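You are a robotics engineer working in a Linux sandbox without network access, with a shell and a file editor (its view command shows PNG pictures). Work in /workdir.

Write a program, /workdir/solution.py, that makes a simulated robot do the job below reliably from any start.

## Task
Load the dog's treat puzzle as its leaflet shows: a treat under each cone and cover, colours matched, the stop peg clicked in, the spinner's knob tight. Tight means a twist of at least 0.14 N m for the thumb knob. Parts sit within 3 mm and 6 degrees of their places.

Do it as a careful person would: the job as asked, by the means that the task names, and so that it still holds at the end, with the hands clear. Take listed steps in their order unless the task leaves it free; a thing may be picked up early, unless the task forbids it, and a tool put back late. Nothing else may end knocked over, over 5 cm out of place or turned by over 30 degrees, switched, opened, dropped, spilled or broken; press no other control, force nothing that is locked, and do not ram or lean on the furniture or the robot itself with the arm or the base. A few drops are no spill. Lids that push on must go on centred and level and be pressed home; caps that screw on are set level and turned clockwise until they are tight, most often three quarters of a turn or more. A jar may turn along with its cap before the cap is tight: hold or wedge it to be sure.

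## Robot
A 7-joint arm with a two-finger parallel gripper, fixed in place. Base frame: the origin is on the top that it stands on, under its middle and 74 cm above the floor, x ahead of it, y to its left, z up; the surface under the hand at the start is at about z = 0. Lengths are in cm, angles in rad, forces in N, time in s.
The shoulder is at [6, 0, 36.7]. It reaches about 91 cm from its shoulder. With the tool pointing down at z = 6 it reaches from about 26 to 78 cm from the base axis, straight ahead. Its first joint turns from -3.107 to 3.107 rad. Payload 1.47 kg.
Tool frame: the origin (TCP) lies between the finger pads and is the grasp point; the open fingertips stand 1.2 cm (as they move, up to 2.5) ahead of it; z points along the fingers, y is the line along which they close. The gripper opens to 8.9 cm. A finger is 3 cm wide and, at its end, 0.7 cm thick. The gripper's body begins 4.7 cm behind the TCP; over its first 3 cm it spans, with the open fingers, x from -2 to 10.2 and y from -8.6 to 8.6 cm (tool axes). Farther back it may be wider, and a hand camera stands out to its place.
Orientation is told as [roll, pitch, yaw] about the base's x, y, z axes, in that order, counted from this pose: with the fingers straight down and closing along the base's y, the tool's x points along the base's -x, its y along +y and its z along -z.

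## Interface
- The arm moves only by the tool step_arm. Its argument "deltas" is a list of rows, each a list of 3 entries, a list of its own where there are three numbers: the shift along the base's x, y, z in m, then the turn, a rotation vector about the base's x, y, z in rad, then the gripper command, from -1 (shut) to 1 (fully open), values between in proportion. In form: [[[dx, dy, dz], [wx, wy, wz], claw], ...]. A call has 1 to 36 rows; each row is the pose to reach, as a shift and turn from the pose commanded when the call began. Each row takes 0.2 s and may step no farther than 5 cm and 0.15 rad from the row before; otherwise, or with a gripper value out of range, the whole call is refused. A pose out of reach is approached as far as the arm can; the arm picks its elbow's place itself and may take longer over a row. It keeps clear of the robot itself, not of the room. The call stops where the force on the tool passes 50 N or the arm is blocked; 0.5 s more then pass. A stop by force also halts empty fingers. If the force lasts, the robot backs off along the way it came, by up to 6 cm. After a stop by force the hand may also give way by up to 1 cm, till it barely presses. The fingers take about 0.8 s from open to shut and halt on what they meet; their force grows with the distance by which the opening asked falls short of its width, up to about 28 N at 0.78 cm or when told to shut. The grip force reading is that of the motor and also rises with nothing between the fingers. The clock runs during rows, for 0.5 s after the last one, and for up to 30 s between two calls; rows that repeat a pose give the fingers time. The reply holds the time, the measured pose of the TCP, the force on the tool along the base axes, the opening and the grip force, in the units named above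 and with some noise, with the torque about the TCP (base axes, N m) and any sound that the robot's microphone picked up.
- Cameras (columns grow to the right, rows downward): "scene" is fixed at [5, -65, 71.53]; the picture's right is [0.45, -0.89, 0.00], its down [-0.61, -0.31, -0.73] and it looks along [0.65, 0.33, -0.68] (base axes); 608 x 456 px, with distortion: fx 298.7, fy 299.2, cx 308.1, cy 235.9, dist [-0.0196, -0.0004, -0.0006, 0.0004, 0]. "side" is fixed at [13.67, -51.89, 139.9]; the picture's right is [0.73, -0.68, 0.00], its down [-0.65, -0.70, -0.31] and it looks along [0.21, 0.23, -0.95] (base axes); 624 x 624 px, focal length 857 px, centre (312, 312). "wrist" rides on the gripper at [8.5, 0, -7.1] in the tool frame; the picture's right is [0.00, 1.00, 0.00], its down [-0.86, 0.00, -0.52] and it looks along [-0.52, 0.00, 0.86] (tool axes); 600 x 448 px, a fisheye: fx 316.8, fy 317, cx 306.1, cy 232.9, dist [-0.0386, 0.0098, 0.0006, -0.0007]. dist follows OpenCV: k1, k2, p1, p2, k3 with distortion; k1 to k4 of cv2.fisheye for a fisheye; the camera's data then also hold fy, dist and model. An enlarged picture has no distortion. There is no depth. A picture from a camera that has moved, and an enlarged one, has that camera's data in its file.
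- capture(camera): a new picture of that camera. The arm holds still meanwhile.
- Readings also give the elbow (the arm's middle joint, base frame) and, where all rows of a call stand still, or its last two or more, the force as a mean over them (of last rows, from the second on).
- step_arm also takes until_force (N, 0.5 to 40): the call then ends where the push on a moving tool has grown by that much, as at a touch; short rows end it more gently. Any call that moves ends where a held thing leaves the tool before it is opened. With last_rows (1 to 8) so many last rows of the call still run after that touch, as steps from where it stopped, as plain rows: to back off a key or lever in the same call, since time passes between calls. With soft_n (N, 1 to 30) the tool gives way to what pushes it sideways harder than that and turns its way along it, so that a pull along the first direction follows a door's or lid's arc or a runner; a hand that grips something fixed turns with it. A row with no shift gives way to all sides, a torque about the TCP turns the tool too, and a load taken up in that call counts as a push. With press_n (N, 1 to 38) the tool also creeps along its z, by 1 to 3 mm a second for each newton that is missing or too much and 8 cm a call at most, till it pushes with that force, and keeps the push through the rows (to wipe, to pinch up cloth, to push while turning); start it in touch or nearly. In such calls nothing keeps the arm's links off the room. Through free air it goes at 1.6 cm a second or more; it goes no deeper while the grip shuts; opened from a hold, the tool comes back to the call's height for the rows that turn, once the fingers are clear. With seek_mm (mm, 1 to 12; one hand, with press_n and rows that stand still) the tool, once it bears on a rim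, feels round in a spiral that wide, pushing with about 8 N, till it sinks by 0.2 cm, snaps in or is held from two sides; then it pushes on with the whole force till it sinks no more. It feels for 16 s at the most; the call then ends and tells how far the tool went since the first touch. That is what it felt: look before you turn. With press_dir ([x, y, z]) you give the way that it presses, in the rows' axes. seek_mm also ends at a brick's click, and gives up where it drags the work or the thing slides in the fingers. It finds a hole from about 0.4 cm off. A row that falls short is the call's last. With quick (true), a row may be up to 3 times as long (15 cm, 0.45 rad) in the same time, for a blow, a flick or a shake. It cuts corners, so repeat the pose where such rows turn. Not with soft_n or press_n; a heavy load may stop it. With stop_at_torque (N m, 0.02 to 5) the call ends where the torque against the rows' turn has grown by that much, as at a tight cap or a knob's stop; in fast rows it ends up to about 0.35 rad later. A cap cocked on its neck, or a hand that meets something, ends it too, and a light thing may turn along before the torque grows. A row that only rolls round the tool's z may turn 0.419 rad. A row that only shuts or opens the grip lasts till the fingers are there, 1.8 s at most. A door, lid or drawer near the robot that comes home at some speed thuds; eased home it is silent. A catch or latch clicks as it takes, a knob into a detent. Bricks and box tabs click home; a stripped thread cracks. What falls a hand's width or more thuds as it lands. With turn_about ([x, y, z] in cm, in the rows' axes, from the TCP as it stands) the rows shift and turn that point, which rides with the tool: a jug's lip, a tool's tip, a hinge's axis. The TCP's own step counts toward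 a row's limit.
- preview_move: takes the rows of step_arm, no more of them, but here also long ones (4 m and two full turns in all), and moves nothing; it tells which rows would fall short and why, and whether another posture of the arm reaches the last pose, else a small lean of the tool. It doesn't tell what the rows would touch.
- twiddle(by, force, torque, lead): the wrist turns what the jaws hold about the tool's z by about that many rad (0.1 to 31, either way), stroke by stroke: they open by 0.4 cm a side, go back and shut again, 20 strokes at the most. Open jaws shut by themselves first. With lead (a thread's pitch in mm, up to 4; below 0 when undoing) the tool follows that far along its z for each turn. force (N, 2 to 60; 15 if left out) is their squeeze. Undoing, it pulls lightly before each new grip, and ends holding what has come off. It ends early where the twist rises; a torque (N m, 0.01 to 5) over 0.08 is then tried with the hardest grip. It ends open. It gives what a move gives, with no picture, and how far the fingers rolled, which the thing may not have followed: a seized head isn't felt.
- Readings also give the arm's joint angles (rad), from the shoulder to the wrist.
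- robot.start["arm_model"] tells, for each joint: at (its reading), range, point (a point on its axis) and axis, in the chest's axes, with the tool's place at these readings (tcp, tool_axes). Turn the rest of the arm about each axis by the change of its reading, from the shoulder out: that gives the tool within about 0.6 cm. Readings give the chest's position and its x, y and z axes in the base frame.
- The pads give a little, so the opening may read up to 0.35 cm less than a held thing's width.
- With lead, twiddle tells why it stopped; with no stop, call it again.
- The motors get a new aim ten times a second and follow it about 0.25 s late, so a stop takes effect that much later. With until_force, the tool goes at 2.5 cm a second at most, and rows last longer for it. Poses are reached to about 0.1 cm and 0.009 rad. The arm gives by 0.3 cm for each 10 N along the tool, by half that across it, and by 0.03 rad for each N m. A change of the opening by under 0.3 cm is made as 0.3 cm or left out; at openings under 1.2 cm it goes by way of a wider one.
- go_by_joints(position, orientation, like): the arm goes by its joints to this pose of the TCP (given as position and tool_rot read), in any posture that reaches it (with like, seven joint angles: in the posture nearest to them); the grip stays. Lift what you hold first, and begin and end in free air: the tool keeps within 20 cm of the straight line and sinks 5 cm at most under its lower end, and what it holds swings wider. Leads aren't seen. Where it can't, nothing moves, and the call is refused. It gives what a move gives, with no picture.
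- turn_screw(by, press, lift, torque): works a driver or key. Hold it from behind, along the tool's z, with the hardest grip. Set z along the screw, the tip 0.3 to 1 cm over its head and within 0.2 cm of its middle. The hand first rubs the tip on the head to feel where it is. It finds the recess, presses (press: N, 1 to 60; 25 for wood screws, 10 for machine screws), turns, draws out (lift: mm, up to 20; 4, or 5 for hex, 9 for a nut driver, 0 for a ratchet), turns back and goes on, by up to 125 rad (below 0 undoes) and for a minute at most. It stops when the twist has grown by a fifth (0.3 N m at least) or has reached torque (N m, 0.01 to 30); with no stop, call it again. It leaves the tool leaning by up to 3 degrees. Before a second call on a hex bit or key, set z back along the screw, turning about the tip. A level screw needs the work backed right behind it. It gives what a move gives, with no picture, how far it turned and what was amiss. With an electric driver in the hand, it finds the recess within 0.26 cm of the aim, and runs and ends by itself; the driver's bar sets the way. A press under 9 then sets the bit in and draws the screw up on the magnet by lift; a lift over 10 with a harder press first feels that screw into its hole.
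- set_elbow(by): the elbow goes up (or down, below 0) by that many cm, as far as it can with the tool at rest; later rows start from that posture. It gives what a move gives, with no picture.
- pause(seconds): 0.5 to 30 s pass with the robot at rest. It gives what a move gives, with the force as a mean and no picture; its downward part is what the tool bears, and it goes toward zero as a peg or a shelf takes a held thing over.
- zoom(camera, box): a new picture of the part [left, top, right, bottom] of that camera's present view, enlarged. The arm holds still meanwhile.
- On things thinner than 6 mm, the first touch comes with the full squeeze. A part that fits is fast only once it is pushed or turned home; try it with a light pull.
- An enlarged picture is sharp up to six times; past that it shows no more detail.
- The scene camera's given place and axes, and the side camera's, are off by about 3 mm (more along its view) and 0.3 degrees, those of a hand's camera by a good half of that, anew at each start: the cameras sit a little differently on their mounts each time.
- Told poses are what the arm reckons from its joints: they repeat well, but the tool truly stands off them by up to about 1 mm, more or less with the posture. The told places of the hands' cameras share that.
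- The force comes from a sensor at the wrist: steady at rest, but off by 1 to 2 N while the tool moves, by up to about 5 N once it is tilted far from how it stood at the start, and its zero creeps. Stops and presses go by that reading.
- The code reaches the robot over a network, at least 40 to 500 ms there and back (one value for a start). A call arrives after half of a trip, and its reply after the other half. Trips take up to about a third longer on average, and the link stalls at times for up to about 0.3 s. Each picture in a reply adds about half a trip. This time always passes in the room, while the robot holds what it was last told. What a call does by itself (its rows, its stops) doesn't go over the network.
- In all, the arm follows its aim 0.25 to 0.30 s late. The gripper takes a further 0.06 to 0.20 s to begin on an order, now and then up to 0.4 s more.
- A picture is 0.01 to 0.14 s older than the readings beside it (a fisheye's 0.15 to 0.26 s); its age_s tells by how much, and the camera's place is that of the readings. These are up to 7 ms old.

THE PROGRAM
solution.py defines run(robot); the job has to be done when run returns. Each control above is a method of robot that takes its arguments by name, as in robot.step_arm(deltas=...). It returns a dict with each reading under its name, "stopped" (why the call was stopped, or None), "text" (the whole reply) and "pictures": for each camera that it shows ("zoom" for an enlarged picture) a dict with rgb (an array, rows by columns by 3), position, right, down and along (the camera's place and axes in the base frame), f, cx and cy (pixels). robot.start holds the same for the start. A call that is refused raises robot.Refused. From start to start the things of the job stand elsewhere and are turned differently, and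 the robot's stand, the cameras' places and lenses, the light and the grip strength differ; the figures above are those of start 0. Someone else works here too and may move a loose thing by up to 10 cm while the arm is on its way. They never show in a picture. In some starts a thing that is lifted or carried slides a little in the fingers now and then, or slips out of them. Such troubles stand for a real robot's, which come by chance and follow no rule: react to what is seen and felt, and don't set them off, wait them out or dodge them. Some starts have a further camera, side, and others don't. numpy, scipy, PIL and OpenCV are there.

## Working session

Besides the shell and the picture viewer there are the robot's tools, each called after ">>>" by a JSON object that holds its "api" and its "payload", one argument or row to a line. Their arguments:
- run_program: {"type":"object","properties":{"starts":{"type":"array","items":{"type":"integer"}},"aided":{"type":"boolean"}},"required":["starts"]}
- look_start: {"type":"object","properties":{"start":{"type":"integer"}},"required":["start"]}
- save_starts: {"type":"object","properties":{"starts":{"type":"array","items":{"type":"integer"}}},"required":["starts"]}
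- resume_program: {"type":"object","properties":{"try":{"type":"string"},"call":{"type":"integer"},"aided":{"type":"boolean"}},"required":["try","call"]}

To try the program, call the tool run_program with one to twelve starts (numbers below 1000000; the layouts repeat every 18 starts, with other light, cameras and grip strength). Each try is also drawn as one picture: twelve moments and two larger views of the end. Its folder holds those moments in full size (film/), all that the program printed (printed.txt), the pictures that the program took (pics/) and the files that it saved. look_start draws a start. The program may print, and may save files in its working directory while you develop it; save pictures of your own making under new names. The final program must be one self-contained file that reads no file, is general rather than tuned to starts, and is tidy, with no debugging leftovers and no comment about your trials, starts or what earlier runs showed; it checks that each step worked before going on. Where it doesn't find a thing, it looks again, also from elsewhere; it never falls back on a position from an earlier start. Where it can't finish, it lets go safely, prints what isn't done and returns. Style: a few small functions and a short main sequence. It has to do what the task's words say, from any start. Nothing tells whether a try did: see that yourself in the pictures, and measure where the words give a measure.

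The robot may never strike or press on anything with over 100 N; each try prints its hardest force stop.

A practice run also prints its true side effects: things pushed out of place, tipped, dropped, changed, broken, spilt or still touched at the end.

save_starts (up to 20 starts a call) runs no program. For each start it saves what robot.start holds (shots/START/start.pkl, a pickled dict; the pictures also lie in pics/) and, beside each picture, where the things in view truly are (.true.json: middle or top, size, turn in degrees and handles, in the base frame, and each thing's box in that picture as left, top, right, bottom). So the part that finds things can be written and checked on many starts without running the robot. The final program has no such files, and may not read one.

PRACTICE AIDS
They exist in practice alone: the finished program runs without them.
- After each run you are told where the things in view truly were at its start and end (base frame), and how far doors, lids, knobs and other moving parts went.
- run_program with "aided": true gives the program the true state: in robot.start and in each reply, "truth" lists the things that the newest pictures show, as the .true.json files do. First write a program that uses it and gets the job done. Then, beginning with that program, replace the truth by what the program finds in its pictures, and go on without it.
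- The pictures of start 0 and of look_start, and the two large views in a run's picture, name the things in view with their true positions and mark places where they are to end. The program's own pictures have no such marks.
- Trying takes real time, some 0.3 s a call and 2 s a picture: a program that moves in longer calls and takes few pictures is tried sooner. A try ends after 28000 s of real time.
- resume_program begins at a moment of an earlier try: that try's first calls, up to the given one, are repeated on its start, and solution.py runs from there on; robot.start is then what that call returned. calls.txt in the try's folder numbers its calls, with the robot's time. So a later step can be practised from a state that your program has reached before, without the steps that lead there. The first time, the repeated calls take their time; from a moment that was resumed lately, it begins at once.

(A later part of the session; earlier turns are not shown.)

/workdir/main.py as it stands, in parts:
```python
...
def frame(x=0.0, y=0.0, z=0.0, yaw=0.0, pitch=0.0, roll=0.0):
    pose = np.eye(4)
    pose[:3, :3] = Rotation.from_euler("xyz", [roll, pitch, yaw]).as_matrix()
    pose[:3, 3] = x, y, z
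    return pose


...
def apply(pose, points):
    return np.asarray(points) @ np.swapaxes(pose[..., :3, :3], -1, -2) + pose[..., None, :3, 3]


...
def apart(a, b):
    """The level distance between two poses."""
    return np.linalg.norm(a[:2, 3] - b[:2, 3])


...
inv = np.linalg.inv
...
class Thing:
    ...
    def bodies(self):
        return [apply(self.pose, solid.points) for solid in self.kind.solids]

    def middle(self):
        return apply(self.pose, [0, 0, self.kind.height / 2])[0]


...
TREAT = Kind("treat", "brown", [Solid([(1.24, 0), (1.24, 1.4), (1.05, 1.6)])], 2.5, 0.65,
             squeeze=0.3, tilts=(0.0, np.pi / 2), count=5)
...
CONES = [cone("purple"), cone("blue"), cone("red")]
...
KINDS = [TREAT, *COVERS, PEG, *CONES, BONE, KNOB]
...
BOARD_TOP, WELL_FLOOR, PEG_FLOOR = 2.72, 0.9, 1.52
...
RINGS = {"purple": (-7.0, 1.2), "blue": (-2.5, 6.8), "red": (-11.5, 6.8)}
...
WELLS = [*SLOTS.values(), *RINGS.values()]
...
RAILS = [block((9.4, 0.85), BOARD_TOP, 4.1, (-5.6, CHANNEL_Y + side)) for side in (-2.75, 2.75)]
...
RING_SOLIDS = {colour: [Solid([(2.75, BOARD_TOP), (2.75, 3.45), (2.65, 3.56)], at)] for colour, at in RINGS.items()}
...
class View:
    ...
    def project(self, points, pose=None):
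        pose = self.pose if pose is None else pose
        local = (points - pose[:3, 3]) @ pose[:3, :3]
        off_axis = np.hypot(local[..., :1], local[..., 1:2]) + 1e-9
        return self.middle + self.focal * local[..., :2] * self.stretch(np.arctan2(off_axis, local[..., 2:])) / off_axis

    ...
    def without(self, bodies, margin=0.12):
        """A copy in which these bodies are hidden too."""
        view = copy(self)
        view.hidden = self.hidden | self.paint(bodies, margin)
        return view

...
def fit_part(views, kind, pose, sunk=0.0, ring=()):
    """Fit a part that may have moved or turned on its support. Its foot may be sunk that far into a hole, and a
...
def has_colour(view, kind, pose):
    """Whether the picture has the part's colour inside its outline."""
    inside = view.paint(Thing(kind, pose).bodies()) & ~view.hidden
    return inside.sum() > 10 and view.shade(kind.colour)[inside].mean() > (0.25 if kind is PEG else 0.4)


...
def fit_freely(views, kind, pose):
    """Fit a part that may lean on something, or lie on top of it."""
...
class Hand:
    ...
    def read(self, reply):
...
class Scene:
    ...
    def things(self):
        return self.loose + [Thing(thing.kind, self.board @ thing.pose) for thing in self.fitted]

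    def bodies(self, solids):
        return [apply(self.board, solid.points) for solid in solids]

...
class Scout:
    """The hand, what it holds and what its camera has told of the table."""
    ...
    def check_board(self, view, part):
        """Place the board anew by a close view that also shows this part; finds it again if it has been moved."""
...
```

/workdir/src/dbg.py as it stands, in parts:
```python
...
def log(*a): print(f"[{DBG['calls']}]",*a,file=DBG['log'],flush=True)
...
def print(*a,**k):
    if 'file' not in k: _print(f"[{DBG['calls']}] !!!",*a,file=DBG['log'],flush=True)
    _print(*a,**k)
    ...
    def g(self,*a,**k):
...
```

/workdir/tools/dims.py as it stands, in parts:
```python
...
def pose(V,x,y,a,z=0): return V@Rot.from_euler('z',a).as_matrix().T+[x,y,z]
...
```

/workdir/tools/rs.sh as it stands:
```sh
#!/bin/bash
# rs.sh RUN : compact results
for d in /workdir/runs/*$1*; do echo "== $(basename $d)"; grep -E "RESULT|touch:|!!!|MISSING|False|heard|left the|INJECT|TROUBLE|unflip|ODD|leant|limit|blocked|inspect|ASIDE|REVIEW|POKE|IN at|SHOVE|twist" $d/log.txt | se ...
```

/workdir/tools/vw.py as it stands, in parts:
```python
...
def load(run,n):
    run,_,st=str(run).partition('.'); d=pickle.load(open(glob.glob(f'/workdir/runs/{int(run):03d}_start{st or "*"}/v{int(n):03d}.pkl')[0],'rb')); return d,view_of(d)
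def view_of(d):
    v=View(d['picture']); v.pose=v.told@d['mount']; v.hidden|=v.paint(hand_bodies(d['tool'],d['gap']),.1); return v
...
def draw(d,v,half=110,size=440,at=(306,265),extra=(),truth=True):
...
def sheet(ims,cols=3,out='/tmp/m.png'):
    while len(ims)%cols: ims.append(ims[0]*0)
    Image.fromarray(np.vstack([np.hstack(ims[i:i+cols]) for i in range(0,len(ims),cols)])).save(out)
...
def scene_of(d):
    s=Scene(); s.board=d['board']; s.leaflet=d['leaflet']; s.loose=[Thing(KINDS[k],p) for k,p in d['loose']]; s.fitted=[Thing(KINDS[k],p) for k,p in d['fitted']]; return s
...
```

```bash
cd /workdir; cat tools/vw.py; N=70 W=260 tools/rs.sh 043_start11 | grep -v ODD | cut -c1-260
```

```text
"""vw.py run call[:half]...: crop round the grip, with the true outlines"""
import sys,pickle,glob; sys.path[:0]=['/workdir','/workdir/tools']
from main import *; from PIL import Image
NAME={'treat':'liver treat','cover':'sliding cover','peg':'stop peg','cone':'wooden cone','spinner':'bone spinner','knob':'thumb knob'}
def load(run,n):
    run,_,st=str(run).partition('.'); d=pickle.load(open(glob.glob(f'/workdir/runs/{int(run):03d}_start{st or "*"}/v{int(n):03d}.pkl')[0],'rb')); return d,view_of(d)
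def view_of(d):
    v=View(d['picture']); v.pose=v.told@d['mount']; v.hidden|=v.paint(hand_bodies(d['tool'],d['gap']),.1); return v
def tpose(t): return frame(*t['centre'][:2],t['foot_top_z'][0],np.radians(t['yaw']))
def draw(d,v,half=110,size=440,at=(306,265),extra=(),truth=True):
    k=size/2/half; x0,y0=at[0]-half,at[1]-half
    M=np.array([[k,0,-k*x0+(k-1)/2],[0,k,-k*y0+(k-1)/2]]); im=cv2.warpAffine((255*(v.picture['rgb']/255)**.75).astype(np.uint8),M,(size,size),flags=cv2.INTER_CUBIC)
    def dots(px,c):
        for p in px@M[:,:2].T+M[:,2]:
            if abs(p).max()<5000: cv2.circle(im,tuple(np.rint(p).astype(int)),0 if len(px)>300 else 1,c,-1)
    for c in cv2.findContours(v.hidden.astype(np.uint8),cv2.RETR_LIST,cv2.CHAIN_APPROX_NONE)[0]: dots(c[::3,0].astype(float),(0,200,255))
    items=list(extra)
    for t in (d['truth'] or []) if truth else []:
        for kd in KINDS:
            if NAME[kd.name.split()[-1]]==t['name']: items.append((kd.solids,tpose(t),(0,255,0))); break
    for solids,pose,c in items:
        if (pose[:3,3]-v.pose[:3,3])@v.pose[:3,2]>2: dots(v.project(apply(pose,outline(v,[s.points for s in solids],pose,.25)[0])),c)
    return im
def sheet(ims,cols=3,out='/tmp/m.png'):
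    while len(ims)%cols: ims.append(ims[0]*0)
    Image.fromarray(np.vstack([np.hstack(ims[i:i+cols]) for i in range(0,len(ims),cols)])).save(out)
if __name__=='__main__':
    ims=[]
    for a in sys.argv[2:]:
        n,_,h=a.partition(':'); d,v=load(*n.split('/')) if '/' in n else load(sys.argv[1],n); im=draw(d,v,int(h or 110),400,(306,265) if int(h or 110)<200 else (300,224)); cv2.putText(im,n,(5,20),0,.6,(255,255,0),2); ims.append(im)
    sheet(ims,min(3,len(ims)))
def scene_of(d):
    s=Scene(); s.board=d['board']; s.leaflet=d['leaflet']; s.loose=[Thing(KINDS[k],p) for k,p in d['loose']]; s.fitted=[Thing(KINDS[k],p) for k,p in d['fitted']]; return s
np.set_printoptions(precision=2,suppress=True,linewidth=170)
== 043_start11
[22] grip: treat False gap 3.97 f 0.1 r66 psi -0.0 lean -0
[30] inspect: treat at [ 69.14 -20.69] (n186 s0.87 e0.073)(n212 s1.00 e0.035)(n184 s0.86 e0.071) known [ 62.33 -28.4 0.8 ] q1.0 err [-0.07 0. 0. ] ; [ 74.34 -28.53 0.8 ] q1.0 tilt 0 err [0.04 0.07 0. ] ; [ 73.28 -15.94 0.8 ] q1.0 tilt 0 err [ 0.08 0.06 -0. ] ;
[45] seen [-0.06 -0.13] treat [-0.14 -0.15 -0. ]
[60] seen [ 0.16 -0.2 ] treat [ 0.1 -0.15 -0. ]
[65] touch: -0.01 F [0.2 0.1 0.7] psi -0.1 lean -0
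[70] seen [-0.01 0.01] treat [-0.03 0.04 -0. ]
[78] INJECT way treat at [-10.91 -5.9 6.08]
[80] !!! Attempt 1 failed: the treat slipped out of the fingers.
[82] measure: treat MISSING (n15 s0.29 e0.222) err [-7.97 0.25 -1.5 ]
[86] measure: treat MISSING (n14 s0.27 e0.227) err [-8.01 0.4 -1.5 ]
[89] measure: treat MISSING (n14 s0.27 e0.226) err [-8.02 0.29 -1.5 ]
[98] inspect: treat at [ 56.88 -18.87] (n62 s0.40 e0.185)(n90 s0.47 e0.171)(n86 s0.46 e0.171) known [ 74.31 -28.59 0.8 ] q1.0 err [0.01 0.01 0. ] ; [ 79.84 -18.69 0.8 ] q1.0 tilt 0 err [ 0.04 0.01 -0. ] truth [([57.6, -19.3, 1.7], 0), ([56.8, -19.2, 3.2], 0), 
[113] seen [-0.03 -0.15] treat [-0.12 -0.23 -0. ]
[115] measure: treat MISSING (n28 s0.54 e0.153) err [-0.17 0.08 0. ]
[118] measure: treat MISSING (n29 s0.56 e0.146) err [-0.17 0.19 0. ]
[121] measure: treat MISSING (n29 s0.56 e0.147) err [-0.16 0.1 0. ]
[121] confirm TROUBLE the treat is not in its place (n29 s0.56 e0.147)
[124] seen [0.03 0.03] treat [-0.03 0.04 -0. ]
[127] seen [-0.02 -0.16] treat [-0.12 -0.23 -0. ]
[127] review: REVIEW left ['treat', 'treat', 'treat']
[130] measure: treat MISSING (n30 s0.58 e0.142) err [-0.13 0.16 -0. ]
[132] measure: treat MISSING (n29 s0.56 e0.141) err [-0.16 0.19 0. ]
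[135] measure: treat MISSING (n29 s0.56 e0.141) err [-0.17 0.08 0. ]
[144] inspect: treat at [ 57.44 -19.2 ] (n128 s0.60 e0.129)(n145 s0.68 e0.108)(n144 s0.68 e0.110) known [ 74.38 -28.55 0.8 ] q1.0 err [ 0.08 0.05 -0. ] truth [([57.6, -19.3, 1.7], 0), ([56.8, -19.2, 3.2], 0), ([49.0, -18.9, 1.7], 0), ([53.5, -12.3, 1.7], 0)]
[159] measure: treat MISSING (n18 s0.35 e0.207) err [ 0.02 0.01 -3.1 ]
[162] measure: treat MISSING (n21 s0.40 e0.189) err [ 0.02 0.11 -3.1 ]
[165] measure: treat MISSING (n20 s0.38 e0.196) err [ 0.03 -0.01 -3.1 ]
[165] confirm TROUBLE the treat is not in its place (n20 s0.38 e0.196)
[165] !!! Attempt 1 failed: the treat is not in its place.
[168] measure: treat MISSING (n17 s0.33 e0.210) err [ 0.05 0.09 -3.1 ]
[170] measure: treat MISSING (n18 s0.35 e0.201) err [ 0.04 0.07 -3.1 ]
[173] measure: treat MISSING (n21 s0.41 e0.188) err [ 0.03 0.02 -3.1 ]
[181] inspect: treat at [ 57.43 -19.21] (n50 s0.40 e0.192)(n78 s0.40 e0.181)(n35 s0.36 e0.193) known truth [([57.6, -19.3, 1.7], 0), ([56.8, -19.2, 3.2], 0), ([49.0, -18.9, 1.7], 0), ([53.5, -12.3, 1.7], 0), ([57.4, -19.2, 4.8], 0)]
[190] inspect: treat at [ 46.4 -12.19] (n64 s0.30 e0.206)(n34 s0.38 e0.193)(n41 s0.40 e0.191) known truth [([57.6, -19.3, 1.7], 0), ([56.8, -19.2, 3.2], 0), ([49.0, -18.9, 1.7], 0), ([53.5, -12.3, 1.7], 0), ([57.4, -19.2, 4.8], 0)]
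[192] regroup: unflip for [-0.29 43.01 18.96 -0. -0.26 0.01] q [-0.32 -0.37 0.02 2.42 0.02 0.83 -0.02]
[201] inspect: treat at [ 59.13 -34.86] (n57 s0.48 e0.165)(n57 s0.52 e0.153)(n61 s0.57 e0.145) known truth []
[210] inspect: treat at [ 73.84 -24.3 ] (n34 s0.31 e0.215)(n75 s0.71 e0.097)(n67 s0.68 e0.115) known [ 57.09 -19.06 4.17] q2.0 tilt 83 err [0.29 0.14 0.97] truth []
[215] poke: POKE from [ 58.48 -16.66 4.47] by [-1.6 -2.77 0. ] ended [-0.68 -1.17]
[215] shove: SHOVE treat [ 57.09 -19.06 4.17] to [ 57.8 -17.83 11.91]
[223] inspect: treat at [ 57.09 -19.06] (n64 s0.36 e0.195)(n75 s0.43 e0.180)(n73 s0.42 e0.179) known truth [([57.6, -19.3, 1.7], 0), ([56.8, -19.3, 3.2], 0), ([48.9, -18.9, 1.7], 0), ([53.5, -12.3, 1.7], 0), ([57.0, -20.2, 4.8], 0)]
[231] inspect: treat at [ 46.4 -12.19] (n109 s0.51 e0.154)(n161 s0.75 e0.096)(n148 s0.69 e0.110) known [ 57.09 -20.04 4.75] q2.0 tilt 3 err [ 0.09 0.16 -0.05] truth [([57.6, -19.3, 1.7], 0), ([56.8, -19.3, 3.2], 0), ([48.9, -18.9, 1.7], 0), ([53.5, -12.3, 1.7]
[234] measure: treat MISSING (n27 s0.50 e0.157) err [ 0.09 0.16 -0.05]
[234] grip: treat False gap 3.99 f 0.1 r55 psi 0.1 lean -1
[243] inspect: treat at [ 57.09 -20.04] (n89 s0.41 e0.188)(n136 s0.63 e0.121)(n124 s0.58 e0.138) known truth [([57.6, -19.3, 1.7], 0), ([56.8, -19.3, 3.2], 0), ([48.9, -18.9, 1.7], 0), ([53.5, -12.3, 1.7], 0), ([57.0, -20.2, 4.8], 0)]
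[252] inspect: treat at [ 46.4 -12.19] (n105 s0.49 e0.163)(n157 s0.73 e0.106)(n149 s0.70 e0.116) known truth [([57.6, -19.3, 1.7], 0), ([56.8, -19.3, 3.2], 0), ([48.9, -18.9, 1.7], 0), ([53.5, -12.3, 1.7], 0), ([57.0, -20.2, 4.8], 0)]
[260] inspect: treat at [ 59.13 -34.86] (n49 s0.40 e0.177)(n49 s0.55 e0.143)(n61 s0.54 e0.146) known truth [([57.0, -20.2, 4.8], 0)]
[268] inspect: treat at [ 73.84 -24.3 ] (n31 s0.39 e0.187)(n62 s0.58 e0.134)(n56 s0.57 e0.144) known truth []
[276] inspect: treat at [65.57 -1.42] (n93 s0.49 e0.166)(n123 s0.65 e0.126)(n121 s0.64 e0.124) known truth []
[287] inspect: treat at [ 44.42 -45.42] (n26 s0.27 e0.223)(n40 s0.43 e0.183)(n30 s0.42 e0.182) known truth []
[295] inspect: treat at [ 66.97 -48.81] (n0 s0.00 e0.300)(n0 s0.00 e0.300)(n0 s0.00 e0.300) known truth []
[304] inspect: treat at [50.33 17.55] (n47 s0.22 e0.237)(n103 s0.56 e0.144)(n107 s0.57 e0.143) known truth []
[308] regroup: unflip for [ 0.22 31.7 17.15 -1.05 0. 0. ] q [-0.06 -0.18 -0.22 2.17 -0.05 1.16 1.09]
[314] inspect: treat at [33.66 10.47] (n49 s0.35 e0.197)(n64 s0.45 e0.177)(n64 s0.46 e0.178) known truth []
[322] inspect: treat at [16.99 3.4 ] (n64 s0.30 e0.215)(n61 s0.28 e0.220)(n59 s0.28 e0.225) known truth []
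[330] inspect: treat at [25.82 24.42] (n28 s0.40 e0.190)(n76 s0.67 e0.112)(n64 s0.55 e0.144) known truth []
[330] !!! Attempt 2 failed: no treat was found.
[332] measure: treat MISSING (n23 s0.44 e0.179) err [-0.17 0.21 0. ]
[334] measure: treat MISSING (n22 s0.42 e0.184) err [-0.18 0.16 0. ]
[337] measure: treat MISSING (n19 s0.37 e0.198) err [-0.17 0.07 0. ]
[341] regroup: unflip for [ 0.22 31.72 17.15 -1.05 0. 0. ] q [-0.05 -0.18 -0.22 2.17 -0.05 1.16 1.09]
[348] inspect: treat at [33.69 10.45] (n63 s0.38 e0.190)(n73 s0.46 e0.175)(n70 s0.50 e0.166) known truth []
[357] inspect: treat at [ 59.11 -34.91] (n47 s0.42 e0.186)(n49 s0.54 e0.149)(n60 s0.50 e0.154) known truth [([57.0, -20.2, 4.8], 0)]
[365] inspect: treat at [ 46.4 -12.23] (n40 s0.42 e0.181)(n151 s0.71 e0.114)(n151 s0.71 e0.113) known truth [([57.6, -19.3, 1.7], 0), ([56.8, -19.3, 3.2], 0), ([48.9, -18.9, 1.7], 0), ([53.5, -12.3, 1.7], 0), ([57.0, -20.2, 4.8], 0)]
[373] inspect: treat at [50.37 17.5 ] (n84 s0.46 e0.161)(n96 s0.55 e0.150)(n102 s0.54 e0.148) known truth []
[381] inspect: treat at [ 73.83 -24.37] (n56 s0.58 e0.139)(n62 s0.61 e0.122)(n71 s0.68 e0.115) known truth []
[389] inspect: treat at [65.59 -1.48] (n97 s0.53 e0.154)(n117 s0.65 e0.116)(n114 s0.63 e0.120) known truth []
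[398] inspect: treat at [25.86 24.41] (n19 s0.27 e0.220)(n75 s0.57 e0.132)(n39 s0.27 e0.214) known truth []
[407] inspect: treat at [ 66.93 -48.87] (n0 s0.00 e0.300)(n0 s0.00 e0.300)(n0 s0.00 e0.300) known truth []
[415] inspect: treat at [17.01 3.39] (n88 s0.42 e0.182)(n84 s0.40 e0.188)(n79 s0.37 e0.191) known truth []
[425] regroup: unflip for [-0.72 52.63 13.86 -0.95 -1.05 0. ] q [ 1.85 1.18 -1.81 2.65 0.29 0.5 1.05]
```

```bash
cd /workdir; grep -n "cone MISSING" runs/04[123]*/log.txt | cut -c1-150 | head -50; cat > /tmp/a.py <<'E'
from vw import *
for r,n,k in (('43.10',788,4),('43.10',790,4),('43.10',793,4)):
    d,v=load(r,n); s=scene_of(d); kind=KINDS[k]; pose=s.board@frame(*RINGS[kind.colour],BOARD_TOP)
    v=v.without(s.bodies(RAILS)); ring=s.bodies(RING_SOLIDS[kind.colour])
    f=fit_part([v],kind,pose,0,ring); g=fit_part([v.without(ring,0)],kind,pose)
    print(n,f.hits,f.error,apart(f.pose,pose),g.hits,g.share,g.error,apart(g.pose,pose),has_colour(v,kind,f.pose), apply(inv(pose),v.pose[:3,3]))
E
PYTHONPATH=tools python3 /tmp/a.py
```

```text
runs/041_start0/log.txt:3:[2] measure: blue cone MISSING (n74 s0.54 e0.148)(n4 s0.13 e0.259) err [-2.33  0.3  -6.98] TILT 6
runs/041_start0/log.txt:5:[4] measure: blue cone MISSING (n69 s0.47 e0.167)(n6 s0.22 e0.239) err [-0.28 -2.57 -6.88] TILT 6
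runs/041_start0/log.txt:7:[7] measure: blue cone MISSING (n49 s0.33 e0.204)(n17 s0.31 e0.212) err [ 0.43  2.35 -6.88] TILT 6
runs/041_start0/log.txt:19:[38] measure: blue cone MISSING (n101 s0.78 e0.079)(n0 s0.00 e0.300) err [ 3.8   2.19 -0.58] TILT 23
runs/041_start0/log.txt:21:[40] measure: blue cone MISSING (n100 s0.71 e0.106)(n0 s0.00 e0.300) err [ 3.81  2.15 -0.58] TILT 23
runs/041_start0/log.txt:23:[43] measure: blue cone MISSING (n77 s0.60 e0.133)(n0 s0.00 e0.300) err [ 3.86  2.26 -0.58] TILT 23
runs/042_start1/log.txt:3:[2] measure: red cone MISSING (n107 s0.84 e0.071)(n23 s1.00 e0.029) err [-0.23  0.35 -0.28] TILT 14
runs/042_start1/log.txt:5:[4] measure: red cone MISSING (n106 s0.81 e0.078)(n29 s0.66 e0.113) err [-0.26  0.36 -0.28] TILT 14
runs/042_start1/log.txt:7:[7] measure: red cone MISSING (n108 s0.78 e0.076)(n36 s0.86 e0.060) err [-0.15  0.34 -0.28] TILT 14
runs/043_start10/log.txt:313:[525] measure: red cone MISSING (n100 s0.79 e0.071)(n1 s0.04 e0.288) err [ 4.07 -5.78  0.02]
runs/043_start10/log.txt:315:[527] measure: red cone MISSING (n101 s0.80 e0.072)(n1 s0.04 e0.289) err [ 4.15 -5.72  0.02]
runs/043_start10/log.txt:317:[530] measure: red cone MISSING (n101 s0.81 e0.082)(n0 s0.00 e0.300) err [ 4.13 -5.74  0.02]
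runs/043_start10/log.txt:470:[788] measure: purple cone MISSING (n108 s0.96 e0.052)(n7 s0.88 e0.058) err [-0.05 -0.1   0.02]
runs/043_start10/log.txt:472:[790] measure: purple cone MISSING (n107 s1.00 e0.026)(n8 s1.00 e0.040) err [-0.08 -0.06  0.02]
runs/043_start6/log.txt:219:[370] measure: blue cone MISSING (n100 s0.78 e0.085)(n0 s0.00 e0.300) err [6.95 1.32 0.02]
runs/043_start6/log.txt:221:[372] measure: blue cone MISSING (n100 s0.77 e0.090)(n0 s0.00 e0.300) err [6.97 1.31 0.02]
runs/043_start6/log.txt:223:[375] measure: blue cone MISSING (n101 s0.80 e0.082)(n0 s0.00 e0.300) err [7.03 1.42 0.02]
runs/043_start6/log.txt:352:[562] measure: blue cone MISSING (n112 s0.97 e0.043)(n7 s1.00 e0.028) err [-0.03  0.1   0.02]
runs/043_start6/log.txt:354:[564] measure: blue cone MISSING (n116 s1.00 e0.037)(n10 s1.00 e0.038) err [0.02 0.08 0.02]
runs/043_start6/log.txt:356:[567] measure: blue cone MISSING (n114 s1.00 e0.027)(n8 s1.00 e0.028) err [0.05 0.2  0.02]
runs/043_start6/log.txt:359:[569] measure: red cone MISSING (n115 s1.00 e0.027)(n10 s1.00 e0.043) err [-0.02  0.15  0.02]
runs/043_start7/log.txt:203:[345] measure: blue cone MISSING (n94 s0.73 e0.099)(n12 s0.32 e0.213) err [ 1.06  0.48 -0.08] TILT 42
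runs/043_start7/log.txt:205:[347] measure: blue cone MISSING (n96 s0.71 e0.109)(n3 s0.07 e0.283) err [ 1.04  0.44 -0.08] TILT 42
runs/043_start7/log.txt:207:[350] measure: blue cone MISSING (n76 s0.60 e0.140)(n17 s0.40 e0.185) err [ 1.06  0.51 -0.08] TILT 42
runs/043_start7/log.txt:344:[567] measure: blue cone MISSING (n113 s0.98 e0.032)(n9 s1.00 e0.029) err [-0.08  0.02  0.02]
runs/043_start7/log.txt:346:[569] measure: blue cone MISSING (n109 s0.94 e0.049)(n12 s1.00 e0.031) err [-0.04 -0.01  0.02]
runs/043_start7/log.txt:377:[595] measure: blue cone MISSING (n112 s0.97 e0.032)(n8 s0.89 e0.034) err [-0.06  0.01  0.02]
runs/043_start7/log.txt:379:[597] measure: blue cone MISSING (n109 s0.95 e0.050)(n10 s1.00 e0.033) err [-0.06 -0.01  0.02]
runs/043_start8/log.txt:184:[325] measure: blue cone MISSING (n101 s0.80 e0.078)(n21 s0.95 e0.044) err [-0.3  -0.16 -0.28] TILT 15
runs/043_start8/log.txt:186:[327] measure: blue cone MISSING (n102 s0.81 e0.080)(n18 s0.95 e0.035) err [-0.27 -0.23 -0.28] TILT 15
runs/043_start8/log.txt:188:[330] measure: blue cone MISSING (n101 s0.80 e0.081)(n30 s0.81 e0.076) err [-0.24 -0.13 -0.28] TILT 15
runs/043_start8/log.txt:292:[473] measure: purple cone MISSING (n104 s0.93 e0.043)(n8 s1.00 e0.034) err [-0.16 -0.04  0.02]
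runs/043_start8/log.txt:297:[477] measure: blue cone MISSING (n115 s0.99 e0.035)(n7 s0.78 e0.063) err [-0.1  -0.1   0.02]
runs/043_start8/log.txt:299:[479] measure: blue cone MISSING (n112 s0.96 e0.049)(n10 s1.00 e0.042) err [-0.06 -0.16  0.02]
runs/043_start8/log.txt:301:[482] measure: blue cone MISSING (n114 s1.00 e0.030)(n9 s1.00 e0.039) err [-0.06 -0.07  0.02]
runs/043_start8/log.txt:314:[490] measure: blue cone MISSING (n114 s0.99 e0.027)(n8 s0.80 e0.051) err [-0.12 -0.11  0.02]
runs/043_start8/log.txt:316:[492] measure: blue cone MISSING (n111 s0.96 e0.048)(n9 s1.00 e0.032) err [-0.06 -0.17  0.02]
runs/043_start8/log.txt:318:[495] measure: blue cone MISSING (n114 s1.00 e0.027)(n8 s1.00 e0.034) err [-0.05 -0.04  0.02]
runs/043_start8/log.txt:337:[522] measure: purple cone MISSING (n107 s0.97 e0.034)(n8 s0.80 e0.052) err [-0.13 -0.06  0.02]
runs/043_start8/log.txt:342:[526] measure: red cone MISSING (n116 s1.00 e0.033)(n9 s1.00 e0.042) err [-0.04 -0.08  0.02]
runs/043_start8/log.txt:344:[528] measure: red cone MISSING (n116 s1.00 e0.026)(n10 s1.00 e0.036) err [-0.02 -0.11  0.02]
runs/043_start8/log.txt:352:[535] measure: blue cone MISSING (n114 s0.98 e0.029)(n8 s0.89 e0.036) err [-0.1  -0.11  0.02]
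runs/043_start8/log.txt:354:[537] measure: blue cone MISSING (n109 s0.93 e0.051)(n10 s0.91 e0.050) err [-0.05 -0.17  0.02]
runs/043_start8/log.txt:356:[540] measure: blue cone MISSING (n114 s1.00 e0.034)(n8 s1.00 e0.033) err [-0.04 -0.06  0.02]
runs/043_start8/log.txt:363:[544] measure: blue cone MISSING (n111 s0.97 e0.035)(n6 s0.86 e0.046) err [-0.1  -0.1   0.02]
runs/043_start8/log.txt:365:[546] measure: blue cone MISSING (n111 s0.96 e0.046)(n11 s1.00 e0.040) err [-0.09 -0.19  0.02]
runs/043_start8/log.txt:367:[549] measure: blue cone MISSING (n113 s1.00 e0.031)(n10 s1.00 e0.054) err [-0.06 -0.08  0.02]Traceback (most recent call last):
  File "/tmp/a.py", line 1, in <module>
    from vw import *
  File "/workdir/tools/vw.py", line 3, in <module>
    from main import *; from PIL import Image
    ^^^^^^^^^^^^^^^^^^
  File "/workdir/main.py", line 11, in <module>
    import cv2
ModuleNotFoundError: No module named 'cv2'
```

```bash
cd /workdir; cat > tools/t_cock.py <<'E'
from vw import *
import re,os
rows=[]
for lg in sorted(glob.glob('/workdir/runs/03[2-9]*/log.txt')+glob.glob('/workdir/runs/04*/log.txt')):
    L=open(lg).read().split('\n')
    for a,b in zip(L,L[1:]):
        m=re.match(r'\[(\d+)\] measure: (\w+) cone',b)
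        if m and 'check_board: True' in a:
            f=os.path.dirname(lg)+f'/v{int(m[1]):03d}.pkl'
            if not os.path.exists(f): continue
            d=pickle.load(open(f,'rb')); v=view_of(d); s=scene_of(d); kind=[k for k in CONES if k.colour==m[2]][0]
            if not d['truth']: continue
            w=Scout.__new__(Scout); w.scene=s; w.find_the_board=lambda *a:None
            s.fitted=[t for t in s.fitted if t.kind is not kind]
            w.check_board(v,Thing(kind,s.board@frame(*RINGS[kind.colour],BOARD_TOP)))
            pose=s.board@frame(*RINGS[kind.colour],BOARD_TOP)
            T=[t for t in d['truth'] if t['name']=='wooden cone' and np.hypot(*(pose[:2,3]-t['centre'][:2]))<2]
            st='empty' if not T else 'cocked%02d'%T[0]['tilt'] if T[0]['tilt']>3 else 'good' if T[0]['centre'][2]<5.6 else 'high'
            rows.append((st,f,KINDS.index(kind),s.board))
pickle.dump(rows,open('/tmp/cock.pkl','wb'))
import collections; print(collections.Counter(r[0] for r in rows))
E
export PYTHONPATH=tools:$PYTHONPATH; python3 tools/t_cock.py
cat > /tmp/b.py <<'E'
from vw import *
rows=pickle.load(open('/tmp/cock.pkl','rb')); out={}
for st,f,k,board in rows:
    d=pickle.load(open(f,'rb')); v=view_of(d); s=scene_of(d); s.board=board; kind=KINDS[k]; pose=board@frame(*RINGS[kind.colour],BOARD_TOP)
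    eye=v.pose[:3,3]; thing=Thing(kind,pose)
    nearer = [body for other in s.things() if apart(other.pose, thing.pose) > 1 for body in other.bodies() if np.linalg.norm(other.middle() - eye) < np.linalg.norm(thing.middle() - eye)]
    v=v.without(nearer+s.bodies(RAILS)); ring=s.bodies(RING_SOLIDS[kind.colour])
    a=fit_part([v],kind,pose,0,ring); g=fit_part([v.without(ring,0)],kind,pose)
    out.setdefault(st,[]).append([a.share,a.error,g.hits,g.share,apart(g.pose,pose),has_colour(v,kind,a.pose)])
for st,x in sorted(out.items()):
    x=np.array(x,float); print(st,len(x)); print(np.percentile(x,[0,5,50,95,100],axis=0) if len(x)>8 else x)
E
python3 /tmp/b.py
```

```text
Counter({'good': 99, 'empty': 18, 'cocked22': 15, 'cocked21': 6, 'cocked14': 6, 'cocked56': 3, 'cocked46': 3, 'cocked42': 3, 'cocked15': 3, 'cocked26': 1})
cocked14 6
[[ 0.82  0.08 24.    1.    0.6   1.  ]
 [ 0.78  0.08 24.    0.71  0.59  1.  ]
 [ 0.79  0.08 36.    0.78  0.67  1.  ]
 [ 0.82  0.08 23.    1.    0.6   1.  ]
 [ 0.8   0.08 29.    0.62  0.6   1.  ]
 [ 0.77  0.08 37.    0.86  0.65  1.  ]]
cocked15 3
[[ 0.8   0.08 23.    0.96  0.6   1.  ]
 [ 0.82  0.08 20.    1.    0.63  1.  ]
 [ 0.78  0.09 33.    0.77  0.77  1.  ]]
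cocked21 6
[[ 0.84  0.07 27.    0.56  1.19  1.  ]
 [ 0.76  0.09 13.    0.39  0.67  1.  ]
 [ 0.66  0.12 10.    0.3   0.87  1.  ]
 [ 0.83  0.07 35.    0.56  0.98  1.  ]
 [ 0.71  0.1  39.    0.6   0.87  1.  ]
 [ 0.64  0.12 24.    0.47  0.82  1.  ]]
cocked22 15
[[ 0.59  0.08 10.    0.37  0.73  1.  ]
 [ 0.59  0.08 14.9   0.39  0.78  1.  ]
 [ 0.73  0.1  25.    0.45  0.92  1.  ]
 [ 0.81  0.13 36.    0.61  1.02  1.  ]
 [ 0.81  0.13 36.    0.62  1.03  1.  ]]
cocked26 1
[[ 0.75  0.09 17.    0.4   0.96  1.  ]]
cocked42 3
[[ 0.71  0.1   8.    0.17  0.69  1.  ]
 [ 0.7   0.11  3.    0.07  0.66  1.  ]
 [ 0.59  0.14 17.    0.4   1.07  1.  ]]
cocked46 3
[[ 0.64  0.12 10.    0.25  1.08  1.  ]
 [ 0.81  0.08 24.    0.49  0.7   1.  ]
 [ 0.59  0.14  8.    0.21  1.1   1.  ]]
cocked56 3
[[ 0.77  0.09  4.    0.17  0.4   1.  ]
 [ 0.75  0.09 12.    0.43  0.43  1.  ]
 [ 0.61  0.12  3.    0.09  1.08  1.  ]]
empty 18
[[ 0.33  0.07  0.    0.    0.    0.  ]
 [ 0.45  0.07  0.    0.    0.    0.  ]
 [ 0.72  0.1   0.    0.    0.    0.  ]
 [ 0.8   0.17 18.8   0.36  0.99  1.  ]
 [ 0.8   0.2  29.    0.59  1.24  1.  ]]
good 99
[[ 0.8   0.02  4.    0.57  0.06  1.  ]
 [ 0.87  0.02  7.    0.67  0.11  1.  ]
 [ 0.98  0.03 18.    0.89  0.28  1.  ]
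 [ 1.    0.06 30.1   1.    0.56  1.  ]
 [ 1.    0.07 35.    1.    0.68  1.  ]]
```

```bash
cd /workdir; export PYTHONPATH=tools:$PYTHONPATH; ls runs/043_start11/v09* runs/043_start11/v1[34]*; python3 tools/vw.py 43.11 94:60 96:60 98:60 140:60 142:60 144:60
```

```text
runs/043_start11/v093.pkl
runs/043_start11/v096.pkl
runs/043_start11/v098.pkl
runs/043_start11/v130.pkl
runs/043_start11/v132.pkl
runs/043_start11/v135.pkl
runs/043_start11/v139.pkl
runs/043_start11/v142.pkl
runs/043_start11/v144.pkl
runs/043_start11/v147.pklTraceback (most recent call last):
  File "/workdir/tools/vw.py", line 30, in <module>
    n,_,h=a.partition(':'); d,v=load(*n.split('/')) if '/' in n else load(sys.argv[1],n); im=draw(d,v,int(h or 110),400,(306,265) if int(h or 110)<200 else (300,224)); cv2.putText(im,n,(5,20),0,.6,(255,255,0),2); ims.append(im)
                                                                     ~~~~^^^^^^^^^^^^^^^
  File "/workdir/tools/vw.py", line 6, in load
    run,_,st=str(run).partition('.'); d=pickle.load(open(glob.glob(f'/workdir/runs/{int(run):03d}_start{st or "*"}/v{int(n):03d}.pkl')[0],'rb')); return d,view_of(d)
                                                         ~~~~~~~~~~~~~~~~~~~~~~~~~~~~~~~~~~~~~~~~~~~~~~~~~~~~~~~~~~~~~~~~~~~~~~~~~~~~~^^^
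IndexError: list index out of range
```

```bash
cd /workdir; export PYTHONPATH=tools:$PYTHONPATH; python3 - <<'E'
from vw import *
ims=[]
for n in (93,96,98,139,142,144):
    d,v=load('43.11',n); at=v.project(np.array([[56.8,-19.2,3.2]]))[0]; ims.append(draw(d,v,45,360,at,truth=False))
sheet(ims)
E
```

```text
(no output)
```

View /tmp/m.png

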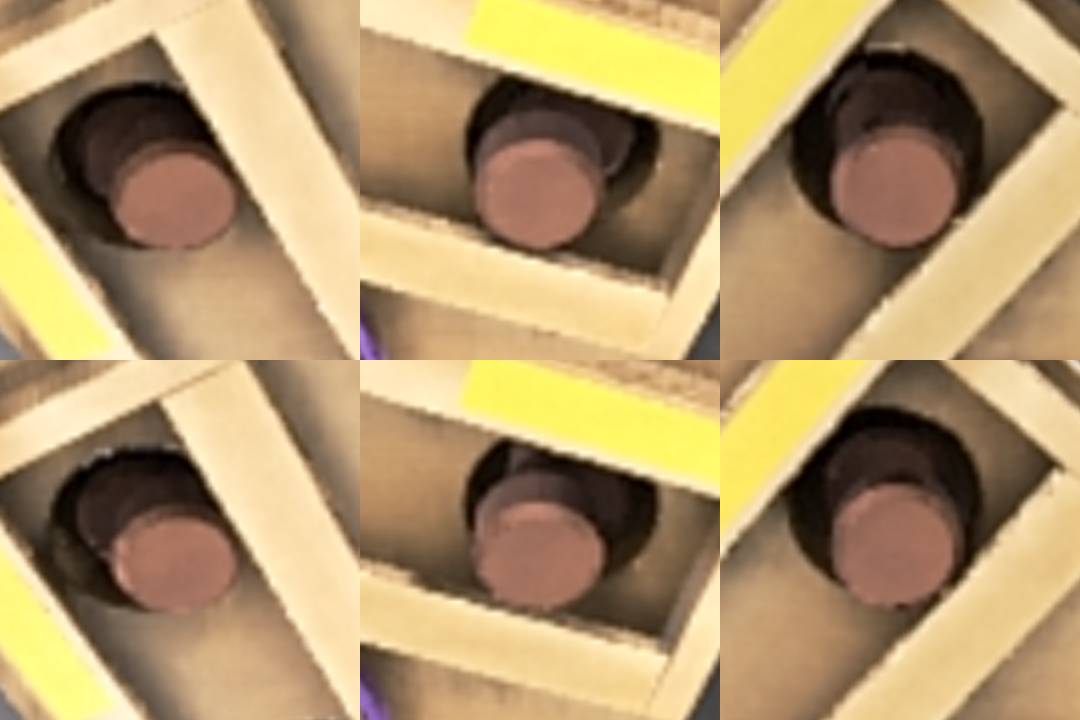

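```bash
cd /workdir; export PYTHONPATH=tools:$PYTHONPATH; cat > /tmp/c.py <<'E'
from vw import *
for ns in ((93,96,98),(139,142,144)):
    D=[load('43.11',n) for n in ns]; d=load('43.11',98)[0]; s=scene_of(d); s.board=D[-1][0]['board']; views=[v for _,v in D]
    known=[b for t in s.things() for b in t.bodies()]
    for m in (0.2,0):
        vs=[v.without(known,m) for v in views]
        seat=s.board@frame(*WELLS[0],WELL_FLOOR+1.55)
        for off in ((0,0),(.7,0),(-.7,0),(0,.7),(0,-.7)):
            f=fit_part(vs,TREAT,seat@frame(*off)); g=fit_freely(vs,TREAT,f.pose)
            print(m,off,f.pose[:3,3],f.hits,round(f.share,2),round(f.error,3),[has_colour(v,TREAT,f.pose) for v in vs],'|',g.pose[:3,3],g.hits,round(g.error,3))
E
python3 /tmp/c.py
```

```text
0.2 (0, 0) [ 56.86 -19.21   2.45] 82 0.85 0.072 [np.True_, np.True_, np.True_] | [ 56.95 -19.53   2.52] 88 0.045
0.2 (0.7, 0) [ 56.86 -19.21   2.45] 81 0.84 0.07 [np.True_, np.True_, np.True_] | [ 57.   -19.56   2.57] 88 0.044
0.2 (-0.7, 0) [ 57.29 -19.63   2.45] 21 0.38 0.198 [np.True_, np.True_, np.True_] | [ 56.54 -19.23   2.31] 86 0.079
0.2 (0, 0.7) [ 56.85 -19.21   2.45] 79 0.82 0.072 [np.True_, np.True_, np.True_] | [ 56.95 -19.52   2.52] 88 0.045
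0.2 (0, -0.7) [ 58.17 -19.07   2.45] 27 0.42 0.181 [np.False_, np.False_, np.False_] | [ 58.1  -19.25   2.5 ] 30 0.187
0 (0, 0) [ 56.89 -19.2    2.45] 90 0.78 0.086 [np.True_, np.True_, np.True_] | [ 57.   -19.52   2.53] 99 0.072
0 (0.7, 0) [ 56.89 -19.19   2.45] 91 0.78 0.085 [np.True_, np.True_, np.True_] | [ 57.02 -19.52   2.55] 99 0.073
0 (-0.7, 0) [ 57.25 -19.52   2.45] 38 0.36 0.2 [np.True_, np.True_, np.True_] | [ 57.03 -19.51   2.54] 96 0.073
0 (0, 0.7) [ 56.89 -19.2    2.45] 91 0.79 0.087 [np.True_, np.True_, np.True_] | [ 57.03 -19.55   2.57] 97 0.074
0 (0, -0.7) [ 58.16 -19.09   2.45] 46 0.42 0.176 [np.False_, np.False_, np.False_] | [ 57.82 -18.4    3.63] 51 0.178
0.2 (0, 0) [ 56.91 -19.19   2.45] 78 0.89 0.063 [np.True_, np.True_, np.True_] | [ 57.07 -19.52   2.57] 92 0.041
0.2 (0.7, 0) [ 56.91 -19.18   2.45] 79 0.9 0.063 [np.True_, np.True_, np.True_] | [ 57.07 -19.52   2.57] 92 0.041
0.2 (-0.7, 0) [ 57.13 -19.35   2.45] 30 0.43 0.18 [np.True_, np.True_, np.True_] | [ 57.07 -19.52   2.56] 91 0.04
0.2 (0, 0.7) [ 56.91 -19.19   2.45] 78 0.87 0.065 [np.True_, np.True_, np.True_] | [ 57.07 -19.52   2.57] 92 0.041
0.2 (0, -0.7) [ 58.13 -19.02   2.45] 33 0.5 0.159 [np.False_, np.False_, np.False_] | [ 57.73 -18.69   2.87] 35 0.159
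0 (0, 0) [ 56.93 -19.19   2.45] 95 0.83 0.083 [np.True_, np.True_, np.True_] | [ 57.03 -19.37   2.48] 102 0.066
0 (0.7, 0) [ 56.93 -19.18   2.45] 97 0.84 0.083 [np.True_, np.True_, np.True_] | [ 57.03 -19.37   2.5 ] 102 0.068
0 (-0.7, 0) [ 57.32 -19.67   2.45] 30 0.3 0.213 [np.True_, np.True_, np.True_] | [ 57.06 -19.46   2.57] 106 0.066
0 (0, 0.7) [ 56.93 -19.19   2.45] 94 0.81 0.082 [np.True_, np.True_, np.True_] | [ 57.03 -19.36   2.47] 102 0.066
0 (0, -0.7) [ 58.14 -19.05   2.45] 46 0.43 0.171 [np.False_, np.False_, np.False_] | [ 57.78 -18.66   2.92] 55 0.149
```

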